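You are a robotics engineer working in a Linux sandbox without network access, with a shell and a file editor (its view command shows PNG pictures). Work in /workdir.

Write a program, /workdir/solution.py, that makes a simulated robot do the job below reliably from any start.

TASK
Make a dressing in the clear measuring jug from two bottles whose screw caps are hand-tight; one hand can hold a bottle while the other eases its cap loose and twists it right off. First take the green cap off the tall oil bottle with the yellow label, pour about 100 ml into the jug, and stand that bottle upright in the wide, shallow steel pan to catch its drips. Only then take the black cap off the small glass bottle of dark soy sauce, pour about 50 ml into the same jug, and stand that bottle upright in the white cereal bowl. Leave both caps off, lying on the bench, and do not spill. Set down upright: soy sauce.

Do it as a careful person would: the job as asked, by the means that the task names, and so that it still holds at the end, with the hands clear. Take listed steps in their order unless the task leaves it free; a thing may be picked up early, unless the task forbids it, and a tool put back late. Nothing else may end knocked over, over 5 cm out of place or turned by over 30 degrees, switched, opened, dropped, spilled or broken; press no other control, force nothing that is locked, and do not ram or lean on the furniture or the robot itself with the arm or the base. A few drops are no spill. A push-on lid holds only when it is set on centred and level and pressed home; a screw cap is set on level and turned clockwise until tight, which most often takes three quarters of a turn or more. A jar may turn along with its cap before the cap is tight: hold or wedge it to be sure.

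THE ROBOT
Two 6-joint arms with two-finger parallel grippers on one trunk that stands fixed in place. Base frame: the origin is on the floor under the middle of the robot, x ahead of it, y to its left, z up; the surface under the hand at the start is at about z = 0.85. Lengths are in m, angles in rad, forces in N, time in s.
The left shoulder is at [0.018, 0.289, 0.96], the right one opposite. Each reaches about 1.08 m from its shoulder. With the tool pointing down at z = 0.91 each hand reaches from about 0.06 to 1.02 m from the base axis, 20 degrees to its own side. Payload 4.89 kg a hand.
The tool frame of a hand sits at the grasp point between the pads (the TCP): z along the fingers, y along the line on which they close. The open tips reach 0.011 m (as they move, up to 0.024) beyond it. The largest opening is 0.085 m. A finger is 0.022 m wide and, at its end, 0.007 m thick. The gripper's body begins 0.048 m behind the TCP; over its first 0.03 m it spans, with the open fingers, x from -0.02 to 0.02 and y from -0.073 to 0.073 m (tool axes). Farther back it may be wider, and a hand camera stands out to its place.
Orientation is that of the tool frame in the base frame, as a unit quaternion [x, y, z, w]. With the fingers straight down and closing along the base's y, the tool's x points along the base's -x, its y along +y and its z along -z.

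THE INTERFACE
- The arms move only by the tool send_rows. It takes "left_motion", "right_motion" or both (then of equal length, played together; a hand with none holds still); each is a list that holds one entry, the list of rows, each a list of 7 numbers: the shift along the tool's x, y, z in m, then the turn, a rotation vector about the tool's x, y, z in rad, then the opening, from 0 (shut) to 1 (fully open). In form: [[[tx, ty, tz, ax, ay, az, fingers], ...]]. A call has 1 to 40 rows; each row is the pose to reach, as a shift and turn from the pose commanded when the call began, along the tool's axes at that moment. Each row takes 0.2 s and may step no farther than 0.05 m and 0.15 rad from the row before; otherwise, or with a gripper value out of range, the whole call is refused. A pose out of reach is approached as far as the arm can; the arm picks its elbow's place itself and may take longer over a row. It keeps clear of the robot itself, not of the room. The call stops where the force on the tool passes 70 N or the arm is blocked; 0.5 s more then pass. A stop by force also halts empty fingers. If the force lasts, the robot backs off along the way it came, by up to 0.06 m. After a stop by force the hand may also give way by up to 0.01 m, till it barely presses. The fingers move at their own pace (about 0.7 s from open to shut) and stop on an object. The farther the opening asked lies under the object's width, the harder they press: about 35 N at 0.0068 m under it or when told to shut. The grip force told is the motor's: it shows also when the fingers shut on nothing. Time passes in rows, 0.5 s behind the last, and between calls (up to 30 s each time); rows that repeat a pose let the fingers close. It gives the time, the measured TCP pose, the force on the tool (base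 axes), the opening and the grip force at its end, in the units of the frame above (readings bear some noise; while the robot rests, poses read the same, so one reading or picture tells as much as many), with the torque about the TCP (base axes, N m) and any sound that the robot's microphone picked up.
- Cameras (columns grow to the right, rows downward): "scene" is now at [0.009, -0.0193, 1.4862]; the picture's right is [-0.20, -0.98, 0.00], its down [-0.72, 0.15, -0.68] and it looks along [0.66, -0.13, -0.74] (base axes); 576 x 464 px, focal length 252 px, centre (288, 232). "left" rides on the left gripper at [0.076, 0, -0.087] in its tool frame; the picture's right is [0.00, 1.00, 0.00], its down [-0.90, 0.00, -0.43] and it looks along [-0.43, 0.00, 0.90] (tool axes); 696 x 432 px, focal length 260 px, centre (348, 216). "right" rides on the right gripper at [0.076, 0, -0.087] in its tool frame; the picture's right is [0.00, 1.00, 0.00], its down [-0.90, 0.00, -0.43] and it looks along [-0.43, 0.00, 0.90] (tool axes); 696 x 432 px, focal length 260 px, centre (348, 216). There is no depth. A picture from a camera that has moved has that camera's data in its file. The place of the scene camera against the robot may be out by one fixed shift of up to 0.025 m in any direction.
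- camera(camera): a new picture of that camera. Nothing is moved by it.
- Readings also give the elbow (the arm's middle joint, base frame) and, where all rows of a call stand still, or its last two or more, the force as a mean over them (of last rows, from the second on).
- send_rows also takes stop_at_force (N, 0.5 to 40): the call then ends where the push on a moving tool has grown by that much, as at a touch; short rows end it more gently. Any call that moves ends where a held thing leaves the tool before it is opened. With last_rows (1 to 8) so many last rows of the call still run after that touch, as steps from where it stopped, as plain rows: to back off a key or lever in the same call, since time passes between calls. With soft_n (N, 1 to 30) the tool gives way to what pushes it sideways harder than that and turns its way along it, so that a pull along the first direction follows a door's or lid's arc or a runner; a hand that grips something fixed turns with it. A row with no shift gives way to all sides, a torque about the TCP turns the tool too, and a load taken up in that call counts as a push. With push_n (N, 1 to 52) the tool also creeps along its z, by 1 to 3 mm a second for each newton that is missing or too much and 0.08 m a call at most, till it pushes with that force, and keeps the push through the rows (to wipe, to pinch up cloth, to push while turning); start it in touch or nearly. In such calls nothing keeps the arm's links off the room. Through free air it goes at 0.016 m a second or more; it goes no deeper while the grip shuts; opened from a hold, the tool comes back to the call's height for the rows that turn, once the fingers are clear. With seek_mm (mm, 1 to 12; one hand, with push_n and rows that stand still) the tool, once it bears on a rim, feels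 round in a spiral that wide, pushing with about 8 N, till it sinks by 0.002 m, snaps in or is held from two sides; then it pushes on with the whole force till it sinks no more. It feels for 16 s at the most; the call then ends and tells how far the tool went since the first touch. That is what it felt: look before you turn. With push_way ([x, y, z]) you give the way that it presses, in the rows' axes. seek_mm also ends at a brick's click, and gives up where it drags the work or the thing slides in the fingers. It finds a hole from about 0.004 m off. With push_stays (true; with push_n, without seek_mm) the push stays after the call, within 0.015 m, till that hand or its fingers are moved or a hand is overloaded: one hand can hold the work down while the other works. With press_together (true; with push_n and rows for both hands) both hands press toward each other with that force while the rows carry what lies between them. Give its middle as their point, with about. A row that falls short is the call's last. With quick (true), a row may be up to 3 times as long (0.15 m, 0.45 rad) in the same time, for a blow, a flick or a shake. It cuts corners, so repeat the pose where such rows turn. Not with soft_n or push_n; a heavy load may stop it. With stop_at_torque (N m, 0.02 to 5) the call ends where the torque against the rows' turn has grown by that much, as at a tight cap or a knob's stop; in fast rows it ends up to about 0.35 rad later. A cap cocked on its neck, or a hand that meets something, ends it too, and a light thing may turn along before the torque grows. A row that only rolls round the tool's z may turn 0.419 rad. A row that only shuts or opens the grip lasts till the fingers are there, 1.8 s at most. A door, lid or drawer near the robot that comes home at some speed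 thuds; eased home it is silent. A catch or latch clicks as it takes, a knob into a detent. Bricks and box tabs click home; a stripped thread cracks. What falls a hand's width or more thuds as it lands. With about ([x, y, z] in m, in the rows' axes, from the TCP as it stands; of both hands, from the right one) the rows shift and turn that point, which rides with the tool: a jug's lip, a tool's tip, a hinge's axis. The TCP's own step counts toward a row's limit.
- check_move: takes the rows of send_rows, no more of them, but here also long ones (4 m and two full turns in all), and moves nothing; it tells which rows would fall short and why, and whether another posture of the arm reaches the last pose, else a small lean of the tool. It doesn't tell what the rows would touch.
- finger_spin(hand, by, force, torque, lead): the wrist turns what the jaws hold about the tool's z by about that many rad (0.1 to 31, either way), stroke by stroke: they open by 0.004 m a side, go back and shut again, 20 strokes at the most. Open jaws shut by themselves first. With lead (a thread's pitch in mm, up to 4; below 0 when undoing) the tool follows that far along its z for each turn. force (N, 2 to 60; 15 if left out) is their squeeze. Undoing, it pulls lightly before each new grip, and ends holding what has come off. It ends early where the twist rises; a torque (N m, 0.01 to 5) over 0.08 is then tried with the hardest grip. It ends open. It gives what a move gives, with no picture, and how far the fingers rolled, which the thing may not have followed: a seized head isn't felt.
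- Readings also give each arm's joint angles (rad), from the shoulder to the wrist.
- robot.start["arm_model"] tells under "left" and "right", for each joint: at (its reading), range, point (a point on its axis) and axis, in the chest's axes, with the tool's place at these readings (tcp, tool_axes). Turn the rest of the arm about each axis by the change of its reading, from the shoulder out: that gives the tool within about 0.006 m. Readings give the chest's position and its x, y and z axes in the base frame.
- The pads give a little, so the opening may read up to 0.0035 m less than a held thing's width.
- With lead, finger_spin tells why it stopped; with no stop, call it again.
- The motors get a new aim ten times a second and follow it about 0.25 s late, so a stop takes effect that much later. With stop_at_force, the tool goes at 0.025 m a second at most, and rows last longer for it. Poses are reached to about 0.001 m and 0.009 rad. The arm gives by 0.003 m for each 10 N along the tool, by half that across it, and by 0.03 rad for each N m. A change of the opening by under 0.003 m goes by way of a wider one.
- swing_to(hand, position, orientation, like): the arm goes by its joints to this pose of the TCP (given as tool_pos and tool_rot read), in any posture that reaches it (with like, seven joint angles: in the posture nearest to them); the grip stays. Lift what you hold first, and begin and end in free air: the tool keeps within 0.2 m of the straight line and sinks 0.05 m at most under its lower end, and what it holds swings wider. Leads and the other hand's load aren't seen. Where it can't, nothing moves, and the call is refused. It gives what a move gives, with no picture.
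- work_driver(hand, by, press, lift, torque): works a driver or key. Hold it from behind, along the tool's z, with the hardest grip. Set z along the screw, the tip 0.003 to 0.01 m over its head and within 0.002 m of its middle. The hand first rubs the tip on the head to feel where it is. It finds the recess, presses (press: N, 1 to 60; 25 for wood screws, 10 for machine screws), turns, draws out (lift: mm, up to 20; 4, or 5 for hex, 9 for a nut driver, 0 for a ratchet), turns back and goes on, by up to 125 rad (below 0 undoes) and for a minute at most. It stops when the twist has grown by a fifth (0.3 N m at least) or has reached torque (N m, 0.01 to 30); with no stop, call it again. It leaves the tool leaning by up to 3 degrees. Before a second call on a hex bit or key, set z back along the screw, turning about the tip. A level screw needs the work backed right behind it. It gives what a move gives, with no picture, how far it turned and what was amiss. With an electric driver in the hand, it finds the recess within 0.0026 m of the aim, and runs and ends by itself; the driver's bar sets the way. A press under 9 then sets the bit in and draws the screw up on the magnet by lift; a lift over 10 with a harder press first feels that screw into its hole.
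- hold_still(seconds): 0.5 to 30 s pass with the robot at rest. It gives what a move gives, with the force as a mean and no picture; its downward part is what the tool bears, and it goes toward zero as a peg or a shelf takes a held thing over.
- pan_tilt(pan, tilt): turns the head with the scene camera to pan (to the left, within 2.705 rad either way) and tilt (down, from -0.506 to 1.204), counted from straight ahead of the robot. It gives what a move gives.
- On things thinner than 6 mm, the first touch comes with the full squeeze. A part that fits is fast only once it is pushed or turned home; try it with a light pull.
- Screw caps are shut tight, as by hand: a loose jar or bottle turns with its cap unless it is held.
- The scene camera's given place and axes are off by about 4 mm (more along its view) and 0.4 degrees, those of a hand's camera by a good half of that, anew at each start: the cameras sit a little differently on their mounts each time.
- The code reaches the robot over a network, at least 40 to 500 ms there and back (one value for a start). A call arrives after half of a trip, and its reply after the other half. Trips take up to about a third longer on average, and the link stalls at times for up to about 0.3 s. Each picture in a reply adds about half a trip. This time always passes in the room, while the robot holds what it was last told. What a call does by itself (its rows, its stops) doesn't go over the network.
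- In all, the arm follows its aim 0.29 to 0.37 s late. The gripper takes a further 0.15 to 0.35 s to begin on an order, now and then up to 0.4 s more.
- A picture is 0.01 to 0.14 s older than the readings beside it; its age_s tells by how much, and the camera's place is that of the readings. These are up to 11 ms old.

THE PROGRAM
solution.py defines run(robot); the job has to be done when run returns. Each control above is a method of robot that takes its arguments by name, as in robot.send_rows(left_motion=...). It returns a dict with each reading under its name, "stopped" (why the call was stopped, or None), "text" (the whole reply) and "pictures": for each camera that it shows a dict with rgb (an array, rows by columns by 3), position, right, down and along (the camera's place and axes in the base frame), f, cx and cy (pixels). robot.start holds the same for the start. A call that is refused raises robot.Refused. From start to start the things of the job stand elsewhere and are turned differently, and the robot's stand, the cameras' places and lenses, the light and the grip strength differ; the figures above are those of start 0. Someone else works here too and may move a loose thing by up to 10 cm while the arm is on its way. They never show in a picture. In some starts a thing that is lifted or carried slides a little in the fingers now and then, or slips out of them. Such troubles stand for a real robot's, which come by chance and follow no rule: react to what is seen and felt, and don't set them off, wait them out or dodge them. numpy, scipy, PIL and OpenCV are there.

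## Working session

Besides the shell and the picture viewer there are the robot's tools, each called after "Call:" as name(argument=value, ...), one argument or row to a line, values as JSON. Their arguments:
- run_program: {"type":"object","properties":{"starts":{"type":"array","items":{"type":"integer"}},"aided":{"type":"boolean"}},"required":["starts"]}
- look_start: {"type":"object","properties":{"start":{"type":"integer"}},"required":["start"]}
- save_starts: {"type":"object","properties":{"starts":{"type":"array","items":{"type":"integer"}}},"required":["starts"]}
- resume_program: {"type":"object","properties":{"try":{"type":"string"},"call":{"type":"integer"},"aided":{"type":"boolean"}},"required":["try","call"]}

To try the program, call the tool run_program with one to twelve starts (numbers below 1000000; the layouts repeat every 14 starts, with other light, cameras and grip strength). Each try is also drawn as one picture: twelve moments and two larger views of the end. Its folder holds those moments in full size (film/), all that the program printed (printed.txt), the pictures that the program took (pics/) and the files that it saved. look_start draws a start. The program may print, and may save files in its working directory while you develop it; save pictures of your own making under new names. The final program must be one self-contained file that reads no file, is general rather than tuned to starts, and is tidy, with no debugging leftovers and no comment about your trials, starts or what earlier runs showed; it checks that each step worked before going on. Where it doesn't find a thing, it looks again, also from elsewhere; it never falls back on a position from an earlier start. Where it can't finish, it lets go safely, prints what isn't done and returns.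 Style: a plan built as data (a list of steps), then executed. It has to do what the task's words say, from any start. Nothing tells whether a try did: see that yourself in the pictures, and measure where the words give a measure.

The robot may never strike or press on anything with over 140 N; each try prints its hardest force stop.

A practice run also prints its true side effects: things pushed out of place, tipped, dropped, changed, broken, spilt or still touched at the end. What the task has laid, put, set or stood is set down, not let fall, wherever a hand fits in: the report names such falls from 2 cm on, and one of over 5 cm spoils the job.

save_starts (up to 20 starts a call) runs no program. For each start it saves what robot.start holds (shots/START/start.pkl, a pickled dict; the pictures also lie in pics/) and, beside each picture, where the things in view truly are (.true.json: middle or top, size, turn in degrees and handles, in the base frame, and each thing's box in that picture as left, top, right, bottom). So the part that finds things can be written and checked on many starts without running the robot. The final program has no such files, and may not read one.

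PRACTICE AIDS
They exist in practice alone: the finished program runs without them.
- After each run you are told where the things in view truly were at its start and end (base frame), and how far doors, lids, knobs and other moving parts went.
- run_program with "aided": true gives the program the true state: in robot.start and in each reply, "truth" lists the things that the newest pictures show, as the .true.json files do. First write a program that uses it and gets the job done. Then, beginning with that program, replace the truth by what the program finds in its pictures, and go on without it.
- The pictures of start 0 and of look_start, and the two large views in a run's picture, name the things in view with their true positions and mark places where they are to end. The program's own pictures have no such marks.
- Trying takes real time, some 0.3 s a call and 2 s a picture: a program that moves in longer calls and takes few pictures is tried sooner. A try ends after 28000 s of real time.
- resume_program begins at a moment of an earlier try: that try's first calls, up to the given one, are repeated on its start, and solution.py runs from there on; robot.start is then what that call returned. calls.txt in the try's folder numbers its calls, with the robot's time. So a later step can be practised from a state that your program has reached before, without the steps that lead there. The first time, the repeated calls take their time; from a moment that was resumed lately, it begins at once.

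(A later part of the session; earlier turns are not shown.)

```bash
cd /workdir; ls -la . src dev; wc -l src/*; cat /tmp/tr1.txt | tail -30; ps aux | grep train | head
```

```text
.:
total 7736
drwxr-xr-x  9 agent agent    4096 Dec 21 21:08 .
drwxr-xr-x 22 root  root     4096 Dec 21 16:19 ..
drwxr-xr-x  2 agent agent    4096 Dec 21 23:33 dev
-rw-r--r--  1 agent agent 1046540 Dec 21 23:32 m.png
-rw-r--r--  1 agent agent 2243712 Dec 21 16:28 m0.png
-rw-r--r--  1 agent agent 2238274 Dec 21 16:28 m1.png
-rw-r--r--  1 agent agent 2276190 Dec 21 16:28 m2.png
drwxr-xr-x  2 agent agent    4096 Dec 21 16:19 pics
drwxr-xr-x 41 agent agent    4096 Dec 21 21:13 runs
drwxr-xr-x 22 agent agent    4096 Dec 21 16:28 shots
-rw-r--r--  1 agent agent   69021 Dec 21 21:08 solution.py
drwxr-xr-x  2 agent agent    4096 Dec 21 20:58 src
drwxr-xr-x  2 agent agent    4096 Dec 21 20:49 src_v1
drwxr-xr-x  3 agent agent    4096 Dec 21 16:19 start0
-rw-r--r--  1 agent agent     568 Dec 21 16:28 summ.py

dev:
total 67148
drwxr-xr-x 2 agent agent     4096 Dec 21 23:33 .
drwxr-xr-x 9 agent agent     4096 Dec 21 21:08 ..
-rw-r--r-- 1 agent agent     3835 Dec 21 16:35 base.py
-rwxr-xr-x 1 agent agent      238 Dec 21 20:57 both.sh
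-rwxr-xr-x 1 agent agent      164 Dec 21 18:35 build.sh
-rw-r--r-- 1 agent agent 68625386 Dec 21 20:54 clutters.pkl
-rw-r--r-- 1 agent agent     1660 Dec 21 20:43 data.py
-rw-r--r-- 1 agent agent     6213 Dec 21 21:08 debug.py
-rw-r--r-- 1 agent agent     1477 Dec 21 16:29 e1.py
-rw-r--r-- 1 agent agent     1353 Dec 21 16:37 e2.py
-rw-r--r-- 1 agent agent     1848 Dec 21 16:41 e3.py
-rw-r--r-- 1 agent agent     4248 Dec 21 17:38 e4.py
-rw-r--r-- 1 agent agent      712 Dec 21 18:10 e5.py
-rw-r--r-- 1 agent agent      668 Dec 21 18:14 e6.py
-rw-r--r-- 1 agent agent     1578 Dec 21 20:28 e7.py
-rw-r--r-- 1 agent agent      651 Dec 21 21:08 extra.py
-rw-r--r-- 1 agent agent      507 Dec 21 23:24 held.py
-rw-r--r-- 1 agent agent     4499 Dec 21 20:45 layouts.pkl
-rw-r--r-- 1 agent agent     2477 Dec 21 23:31 level.py
-rw-r--r-- 1 agent agent     8075 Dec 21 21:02 mock.py
-rw-r--r-- 1 agent agent      664 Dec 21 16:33 mont.py
-rw-r--r-- 1 agent agent     1835 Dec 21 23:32 samples.py
-rw-r--r-- 1 agent agent      950 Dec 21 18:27 tc.py
-rw-r--r-- 1 agent agent     1766 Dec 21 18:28 tp.py
-rw-r--r-- 1 agent agent      811 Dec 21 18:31 tp2.py
-rw-r--r-- 1 agent agent     6029 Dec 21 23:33 train.py
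-rw-r--r-- 1 agent agent      749 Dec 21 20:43 tv.py
-rw-r--r-- 1 agent agent     1196 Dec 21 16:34 vis.py

src:
total 84
drwxr-xr-x 2 agent agent  4096 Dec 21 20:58 .
drwxr-xr-x 9 agent agent  4096 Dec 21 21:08 ..
-rw-r--r-- 1 agent agent   716 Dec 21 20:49 a_head.py
-rw-r--r-- 1 agent agent  7297 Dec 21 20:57 b_body.py
-rw-r--r-- 1 agent agent  9115 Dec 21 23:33 c_vision.py
-rw-r--r-- 1 agent agent  2380 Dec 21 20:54 d_clutter.py
-rw-r--r-- 1 agent agent 15857 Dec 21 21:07 e_scene.py
-rw-r--r-- 1 agent agent  4869 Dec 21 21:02 f_rig.py
-rw-r--r-- 1 agent agent  2431 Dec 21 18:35 g_dose.py
-rw-r--r-- 1 agent agent 19605 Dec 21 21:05 h_job.py
   27 src/a_head.py
  162 src/b_body.py
  159 src/c_vision.py
   45 src/d_clutter.py
  299 src/e_scene.py
  105 src/f_rig.py
   54 src/g_dose.py
  419 src/h_job.py
 1270 total
== soy 80 442s
old true [0.34 0.43 0.47 0.61] false [0.36 0.45 0.49 0.58] wrong 3 err [2.2 4.5] low [('012/23#62', np.float64(0.34)), ('012/24#64', np.float64(0.42)), ('S012_start15', np.float64(0.43))] high [('012/16#217', 0.58), ('012/23#252', 0.51), ('012/18#48', 0.49)]
full 1.36 true [0.47 0.53 0.6  0.8 ] false [0.14 0.27 0.35 0.37] wrong 0 err [2.8 4.5] low [('S011_start11', np.float64(0.47)), ('012/21#22', np.float64(0.5)), ('S012_start25', np.float64(0.53))] high [('012/24#6', 0.37), ('012/17#192', 0.36), ('012/20#40', 0.35)]
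pruned 2.17 true [0.41 0.46 0.54 0.69] false [0.25 0.35 0.37 0.44] wrong 0 err [2.5 4.5] low [('S011_start11', np.float64(0.41)), ('S012_start25', np.float64(0.46)), ('S011_start13', np.float64(0.46))] high [('012/24#6', 0.44), ('012/17#192', 0.38), ('012/22#6', 0.37)]
'soy': [('edge', 0.0135, 0.184, 0.42), ('edge', 0.0135, 0.164, 0.43), ('edge', 0.022, 0.085, 0.39), ('edge', 0.022, 0.012, 0.33), ('edge', 0.022, 0.05, 0.33), ('dark', 0.012, 0.166, 0.34), ('amber', 0.035, 0.17, -0.76), ('plain', 0.035, 0.17, -0.39)]
agent     4018  0.0  0.0   4320  2632 ?        S    23:43   0:00 grep train
```

```bash
cd /workdir; cat src/a_head.py src/b_body.py src/c_vision.py
```

```text
"""Make a dressing: uncap two bottles, dose each into the jug by weight, stand them in their dishes.

The right hand works from above: it looks, shifts a bottle by its cap and unscrews it.
The left hand grips the bottle from the side, pours and sets it down.
"""
import itertools
import math
from contextlib import suppress
from dataclasses import dataclass, replace

import cv2
import numpy as np
from scipy import ndimage
from scipy.sparse.csgraph import dijkstra
from scipy.spatial.distance import cdist
from scipy.spatial.transform import Rotation

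BENCH = 0.85
UP = np.array([0.0, 0.0, 1.0])
WORK_AREA = ((0.16, 1.10), (-0.62, 0.56))
FULL_GAP = 0.085


class Failed(Exception):
    """A step did not work."""


# ---------------------------------------------------------------- poses and the robot's body

SHOULDER = np.array([0.06, 0.42, 0.96])
UPPER_ARM, FOREARM, SIDE_OFFSET, WRIST, HAND = 0.425, 0.392, 0.134, 0.1, 0.242
JOINT_LOW = np.array([-2.85, -1.05, 0.25, -1.05, -2.75, -2.95])
JOINT_HIGH = np.array([2.85, 1.85, 2.57, 4.65, 2.75, 2.95])
MIRROR = np.diag([1.0, -1.0, 1.0])
CAMERA_AT = np.array([0.076, 0.0, -0.087])


def turn(axis, angle):
    return Rotation.from_rotvec(np.asarray(axis, float) * angle).as_matrix()


def heading(angle):
    return np.array([math.cos(angle), math.sin(angle), 0.0])


def bearing(vector):
    return math.atan2(vector[1], vector[0])


def at(place, height):
    """The point at a height over the bench."""
    return np.array([place[0], place[1], BENCH + height])


def pose(position, axes):
    matrix = np.eye(4)
    matrix[:3, :3], matrix[:3, 3] = axes, position
    return matrix


def upright(place, yaw, height=0.0):
    """The pose of a thing that stands at a place, with its foot at a height over the bench."""
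    return pose(at(place, height), turn(UP, yaw))


def shifted(matrix, by):
    return pose(matrix[:3, 3] + by, matrix[:3, :3])


def backed(matrix, by):
    return shifted(matrix, -by * matrix[:3, 2])


def from_side(yaw, dip=0.0):
    """Tool axes with the fingers along the heading, dipped, and the camera on top."""
    return turn(UP, yaw) @ turn([0, 1, 0], dip) @ np.array([[0, 0, 1.0], [0, -1, 0], [1, 0, 0]])


def from_above(yaw, lean=0.0):
    """Tool axes with the fingers down, leaning toward the heading, and the camera behind."""
    return turn(UP, yaw) @ turn([0, 1, 0], -lean) @ np.diag([-1.0, 1.0, -1.0])


def blend(start, end, shares):
    """Poses at the given shares of the straight way from one pose to another."""
    spin = Rotation.from_matrix(end[:3, :3] @ start[:3, :3].T).as_rotvec()
    poses = np.repeat([start], len(shares), axis=0)
    poses[:, :3, 3] += np.outer(shares, end[:3, 3] - start[:3, 3])
    poses[:, :3, :3] = Rotation.from_rotvec(np.outer(shares, spin)).as_matrix() @ start[:3, :3]
    return poses


def along(corners, step, angle_step, eased=False):
    """Poses from the first corner (left out) to the last; eased, they slow down at each corner."""
    poses = []
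    for start, end in zip(corners, corners[1:]):
        angle = Rotation.from_matrix(end[:3, :3] @ start[:3, :3].T).magnitude()
        steps = max(np.linalg.norm(end[:3, 3] - start[:3, 3]) / step, angle / angle_step)
        if steps > 1e-4:
            count = math.ceil(steps + (2 if eased else 0))
            speeds = np.minimum(np.minimum(np.arange(count), np.arange(count)[::-1]) + 1, 3 if eased else 1)
            poses += list(blend(start, end, np.cumsum(speeds) / speeds.sum()))
    return np.array(poses or [corners[-1]])


def hand_balls(gap):
    """Balls (x, y, z, radius) that cover the hand, in tool axes."""
    balls = [(0, 0, z, 0.041) for z in np.arange(-0.265, -0.11, 0.025)]
    balls += [(0, 0, -0.09, 0.033), (0.078, 0, -0.088, 0.022), (0.05, 0, -0.105, 0.012)]
    for side in (1, -1):
        balls += [(0, side * (gap / 2 + 0.003), z, 0.012) for z in (0.006, -0.015)]
        balls += [(0, side * (gap / 2 + 0.013), -0.04, 0.02), (0, side * 0.052, -0.072, 0.022),
                  (0, side * 0.018, -0.068, 0.022)]
    return np.array(balls)


def placed(poses, balls):
    """Balls given in a thing's own axes, at each of the poses."""
    poses = np.reshape(poses, (-1, 4, 4))
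    centres = np.einsum("nij,kj->nki", poses[:, :3, :3], balls[:, :3]) + poses[:, None, :3, 3]
    return np.dstack([centres, np.broadcast_to(balls[:, 3], centres.shape[:2])])


def posture(hand, poses, gap=FULL_GAP, wrist=None):
    """For each pose: the six joint angles (NaN if out of reach) and balls that cover the arm.

    The right wrist keeps its first posture; the left is turned over so as to clear the bench.
    """
    poses = np.asarray(poses).reshape(-1, 4, 4)
    wrist = wrist or (-1 if hand == "left" else 1)
    flip = np.eye(3) if hand == "left" else MIRROR
    axes, tcp = flip @ poses[:, :3, :3] @ flip, poses[:, :3, 3] @ flip
    dot = lambda a, b: (a * b).sum(axis=-1)
    x, z = axes[:, :, 0], axes[:, :, 2]
    last = tcp - HAND * z - SHOULDER
    with np.errstate(invalid="ignore", divide="ignore"):
        pan = np.arctan2(last[:, 1], last[:, 0]) + np.arcsin(SIDE_OFFSET / np.hypot(last[:, 0], last[:, 1]))
        out = np.stack([np.cos(pan), np.sin(pan), 0 * pan], axis=1)
        left = np.cross(UP, out)
        bend = wrist * np.arccos(-dot(z, left))
        link = -np.cross(left, z) / np.sin(bend)[:, None]
        middle = last - WRIST * link
        far, high = dot(middle, out), middle[:, 2]
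        elbow = np.arccos((far ** 2 + high ** 2 - UPPER_ARM ** 2 - FOREARM ** 2) / (2 * UPPER_ARM * FOREARM))
        lift = np.arctan2(far, high) - np.arctan2(FOREARM * np.sin(elbow), UPPER_ARM + FOREARM * np.cos(elbow))
        nod = (lift + elbow - np.arctan2(-link[:, 2], dot(link, out)) + 1.15) % (2 * np.pi) - 1.15
        roll = np.arctan2(dot(np.cross(link, x), z), -dot(link, x))
    joints = np.stack([-pan, lift, elbow, nod, bend, roll], axis=1)
    joints[~((joints > JOINT_LOW) & (joints < JOINT_HIGH)).all(axis=1) | (abs(bend) < 0.35)] = np.nan
    knee = UPPER_ARM * (np.sin(lift)[:, None] * out + np.cos(lift)[:, None] * UP)
    first = middle + SIDE_OFFSET * left
    chain = [(0.3 * knee - SIDE_OFFSET * left, knee - SIDE_OFFSET * left, 0.062, 6), (knee, first, 0.054, 11),
             (first + 0.02 * left, middle, 0.048, 5), (middle - 0.02 * link, last, 0.044, 4)]
    arm = [np.c_[(a + (b - a) * k + SHOULDER) @ flip, np.full(len(a), radius)]
           for a, b, radius, count in chain for k in np.linspace(0, 1, count)]
    return joints, np.hstack([np.nan_to_num(np.stack(arm, axis=1)), placed(poses, hand_balls(gap))])


def trunk_balls():
    """The mast and the two shoulder columns."""
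    mast = [(-0.03, 0.0, z, 0.06) for z in np.arange(0.8, 1.6, 0.06)]
    columns = [(SHOULDER[0], side * SHOULDER[1], z, 0.075) for side in (1, -1) for z in (0.84, 0.9, 0.96)]
    return np.array(mast + columns)


def ball_gap(balls, others):
    """For each set of balls, its least distance to the other balls."""
    apart = (cdist(balls[..., :3].reshape(-1, 3), others[:, :3]) - others[:, 3]).min(axis=1)
    return (apart.reshape(balls.shape[:2]) - balls[..., 3]).min(axis=1)


def body_gap(balls):
    """For each set of an arm's balls, how far its outer part is from its upper arm and the trunk."""
    upper, outer = balls[:, None, :6], balls[:, 17:, None]
    folded = np.linalg.norm(outer[..., :3] - upper[..., :3], axis=-1) - outer[..., 3] - upper[..., 3]
    return np.minimum(folded.min(axis=(1, 2)), ball_gap(balls[:, 12:], trunk_balls()))


def post_gap(balls, posts):
    """For each set of balls, its least distance to upright posts (x, y, radius, top)."""
    if not len(posts):
        return np.full(len(balls), np.inf)
    posts = np.asarray(posts)
    beside = np.hypot(balls[..., :1] - posts[:, 0], balls[..., 1:2] - posts[:, 1]) - posts[:, 2]
    above = balls[..., 2:3] - posts[:, 3]
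    apart = np.hypot(np.maximum(beside, 0), np.maximum(above, 0)) + np.minimum(np.maximum(beside, above), 0)
    return (apart - balls[..., 3:]).min(axis=(1, 2))


# ---------------------------------------------------------------- vision

# What a thing looks like: (cue, radius, height over its foot, weight). An "edge" is a level
# circle seen as an outline, any other cue a level disc of that colour.
LOOKS = {
    "oil": [("green", 0.016, 0.274, 0.35), ("edge", 0.018, 0.274, 0.15), ("edge", 0.018, 0.254, 0.1),
            ("amber", 0.028, 0.16, 0.25), ("edge", 0.041, 0.182, 0.15)],
    "soy": [("dark", 0.012, 0.184, 0.2), ("dark", 0.012, 0.166, 0.1), ("edge", 0.0135, 0.184, 0.3),
            ("edge", 0.0135, 0.164, 0.2), ("edge", 0.022, 0.085, 0.15), ("edge", 0.022, 0.012, 0.15),
            ("dark", 0.014, 0.04, 0.1), ("dark", 0.05, 0.15, -0.2)],
    "open oil": [("edge", 0.014, 0.273, 0.25), ("amber", 0.028, 0.15, 0.35), ("edge", 0.041, 0.132, 0.3)],
    "open soy": [("edge", 0.0105, 0.183, 0.3), ("edge", 0.022, 0.085, 0.3), ("edge", 0.022, 0.012, 0.3),
                 ("dark", 0.014, 0.03, 0.1)],
    "oil cap": [("green", 0.016, 0.014, 0.9), ("edge", 0.018, 0.016, 0.3), ("green", 0.04, 0.014, -0.9)],
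    "soy cap": [("dark", 0.012, 0.014, 0.8), ("edge", 0.014, 0.016, 0.4), ("dark", 0.035, 0.014, -1.0)],
    "jug": [("edge", 0.043, 0.0, 0.55), ("edge", 0.058, 0.145, 0.45), ("dark", 0.05, 0.14, -0.2)],
    "pan": [("edge", 0.09, 0.047, 0.45), ("edge", 0.086, 0.022, 0.3), ("edge", 0.07, 0.003, 0.25),
            ("plain", 0.06, 0.01, 0.15), ("dark", 0.06, 0.01, -0.3), ("white", 0.06, 0.03, -0.15)],
    "bowl": [("edge", 0.076, 0.066, 0.6), ("edge", 0.036, 0.01, 0.2), ("white", 0.065, 0.06, 0.2)],
}


def ramp(values, low, high):
    return np.clip((values - low) / (high - low), 0, 1).astype(np.float32)


class View:
    """A picture with its camera, its colour cues and the pixels that the robot does not hide."""

    def __init__(self, picture, hidden_by=()):
        self.eye = np.array(picture["position"], float)
        self.axes = np.array([picture["right"], picture["down"], picture["along"]], float)
        self.focal = picture["f"]
        self.centre = np.array([picture["cx"], picture["cy"]]) - 0.5
        rgb = cv2.GaussianBlur(np.asarray(picture["rgb"], np.float32), (0, 0), 0.7)
        rows, cols = np.indices(rgb.shape[:2])
        u, v = abs(cols - self.centre[0]) / self.focal, (rows - self.centre[1]) / self.focal
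        own_fingers = (v > 0.12) & (u > 0.3) & ((u < 0.68) | (v > 0.32)) | (v > 0.6)
        self.clear = (~own_fingers).astype(np.float32)
        for *point, radius in hidden_by:
            depth = self.axes[2] @ (point - self.eye)
            if depth > radius:
                size = self.focal * radius * np.linalg.norm(point - self.eye) / depth ** 2
                cv2.circle(self.clear, tuple(map(int, self.project(point))), int(size), 0, -1)
        steel = np.median(rgb[~own_fingers], axis=0)
        self.rgb = rgb * (128 / steel).astype(np.float32)
        red, green, blue = self.rgb.transpose(2, 0, 1)
        top, low = self.rgb.max(axis=2), self.rgb.min(axis=2)
        self.cues = {
            "green": ramp((green - np.maximum(red, blue)) / (green + 15), 0.12, 0.3),
            "amber": ramp((red - blue) / (red + 15), 0.08, 0.22),
            "dark": 1 - ramp(top, 60, 95),
            "black": 1 - ramp(top / (cv2.medianBlur(top.clip(0, 255).astype(np.uint8), 121) + 1.0), 0.45, 0.75),
            "white": ramp(low, 135, 170),
            "plain": 1 - ramp((top - low) / (top + 15), 0.1, 0.2),
        }
        slope = np.hypot(cv2.Sobel(green, -1, 1, 0), cv2.Sobel(green, -1, 0, 1)) / 8
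        self.slope = slope
        self.grain = float(np.percentile(slope[~own_fingers], 35)) * 2 + 0.6

    def project(self, points):
        local = (np.asarray(points) - self.eye) @ self.axes.T
        return self.centre + self.focal * local[..., :2] / np.maximum(local[..., 2:], 1e-3)

    def level(self, image, xs, ys, z):
        """The image laid on the level plane at z; rows run along x and columns along y."""
        plane = np.array([[0, xs[1] - xs[0], xs[0]], [ys[1] - ys[0], 0, ys[0]], [0, 0, z]])
        plane[:, 2] -= self.eye
        lens = np.array([[self.focal, 0, self.centre[0]], [0, self.focal, self.centre[1]], [0, 0, 1]])
        return cv2.warpPerspective(image, lens @ self.axes @ plane, (len(ys), len(xs)),
                                   flags=cv2.INTER_LINEAR | cv2.WARP_INVERSE_MAP)

    def edges(self, xs, ys, z):
        """Edge direction on a level plane as (cos, sin) of twice its normal, scaled by its strength."""
        step = xs[1] - xs[0]
        pixel = np.linalg.norm([xs.mean(), ys.mean(), z] - self.eye) / self.focal
        flat = cv2.GaussianBlur(self.level(self.rgb, xs, ys, z), (0, 0), 0.6)
        gx, gy = (cv2.Sobel(flat, -1, *order) * np.float32(pixel / step / 8) for order in ((0, 1), (1, 0)))
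        xx, yy, xy = (gx * gx).mean(axis=2), (gy * gy).mean(axis=2), (gx * gy).mean(axis=2)
        total = xx + yy + self.grain ** 2
        return (xx - yy) / total, 2 * xy / total


def match(views, looks, xs, ys, foot):
    """How well a thing that stands at each place of the grid explains the views."""
    step = xs[1] - xs[0]
    score = np.zeros((len(xs), len(ys)), np.float32)
    for cue, radius, height, weight in looks:
        reach = int(radius / step) + 4
        dx, dy = np.mgrid[-reach:reach + 1, -reach:reach + 1] * step
        off, angle = np.hypot(dx, dy) - radius, 2 * np.arctan2(dy, dx)
        shape = np.exp(-0.5 * (off / max(0.6 * step, 0.0008)) ** 2) if cue == "edge" else ramp(-off, -step, step)
        shape = shape / shape.sum()
        kernels = [shape * np.cos(angle), shape * np.sin(angle)] if cue == "edge" else [shape]
        seen, found = 0, [0] * len(kernels)
        for view in views:
            clear = cv2.erode(view.level(view.clear, xs, ys, foot + height), np.ones((5, 5)))
            layers = view.edges(xs, ys, foot + height) if cue == "edge" else [
                view.level(view.cues[cue], xs, ys, foot + height)]
            seen = seen + clear
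            found = [total + layer * clear for total, layer in zip(found, layers)]
        spread = lambda image, kernel: cv2.filter2D(image, -1, kernel, borderType=cv2.BORDER_CONSTANT)
        score += weight * sum(map(spread, found, kernels)) / (spread(seen, shape) + 0.12 * len(views))
    return score


def locate(views, name, near=None, within=0.13, foot=BENCH, avoid=()):
    """The best place for a thing, and its score: over the whole bench or near a given place."""
    looks = LOOKS[name]
    border = max(radius for _, radius, _, _ in looks) + 0.01
    box = WORK_AREA if near is None else [(c - within, c + within) for c in near]
    for step in (0.002, 0.0005 if border < 0.065 else 0.001):
        xs, ys = (np.arange(low - border, high + border, step) for low, high in box)
        score = match(views, looks, xs, ys, foot)
        allowed = (abs(xs - np.mean(box[0])) <= np.ptp(box[0]) / 2)[:, None] & (
            abs(ys - np.mean(box[1])) <= np.ptp(box[1]) / 2)
        for (x, y), radius in avoid:
            allowed &= np.hypot(xs[:, None] - x, ys - y) > radius
        smooth = np.where(allowed, cv2.GaussianBlur(score, (0, 0), 0.001 / step), -1)
        i, j = np.unravel_index(smooth.argmax(), smooth.shape)
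        place = np.array([xs[i], ys[j]])
        box = [(c - 0.005, c + 0.005) for c in place]
    return place, float(smooth[i, j])


def best_turn(views, place, outlines, span):
    """The turn about the vertical, within span, that lays level outlines (height, points) on edges."""
    turns = np.radians(np.arange(0, span, 1.0))
    xs, ys = (np.arange(c - 0.12, c + 0.12, 0.001) for c in place)
    score = np.zeros(len(turns))
    for height, outline in outlines:
        points = np.exp(1j * turns)[:, None] * outline
        normal = 2 * np.angle(1j * np.gradient(points, axis=1))
        index = [(points.real + 0.12) / 0.001, (points.imag + 0.12) / 0.001]
        for view in views:
            clear = cv2.erode(view.level(view.clear, xs, ys, BENCH + height), np.ones((5, 5)))
            cos, sin = (ndimage.map_coordinates(layer * clear, index, order=1)
                        for layer in view.edges(xs, ys, BENCH + height))
            score += (cos * np.cos(normal) + sin * np.sin(normal)).mean(axis=1)
    return float(turns[ndimage.gaussian_filter1d(score, 2.5, mode="wrap").argmax()])


def flats_turn(views, place):
    """The direction in which a flat side of the rounded-square oil bottle faces."""
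    a = np.linspace(0, 2 * np.pi, 120)
    square = np.exp(1j * a) / (abs(np.cos(a)) ** 3.5 + abs(np.sin(a)) ** 3.5) ** (1 / 3.5)
    return best_turn(views, place, [(0.182, 0.038 * square), (0.132, 0.0395 * square), (0.056, 0.0395 * square)], 90)


def handle_turn(views, place):
    """The direction of the jug's handle, from its bar and the spout that lies opposite."""
    t = np.linspace(0, 1, 20)
    outlines = [(0.13, 0.094 + 0.016j * (t - 0.5))]
    for sign in (1, -1):
        outlines.append((0.135, 0.064 + 0.028 * t + 0.009j * sign))
        outlines.append((0.145, -0.072 + 0.022 * t + 1j * sign * (0.006 + 0.026 * t)))
    return best_turn(views, place, outlines, 360)
```

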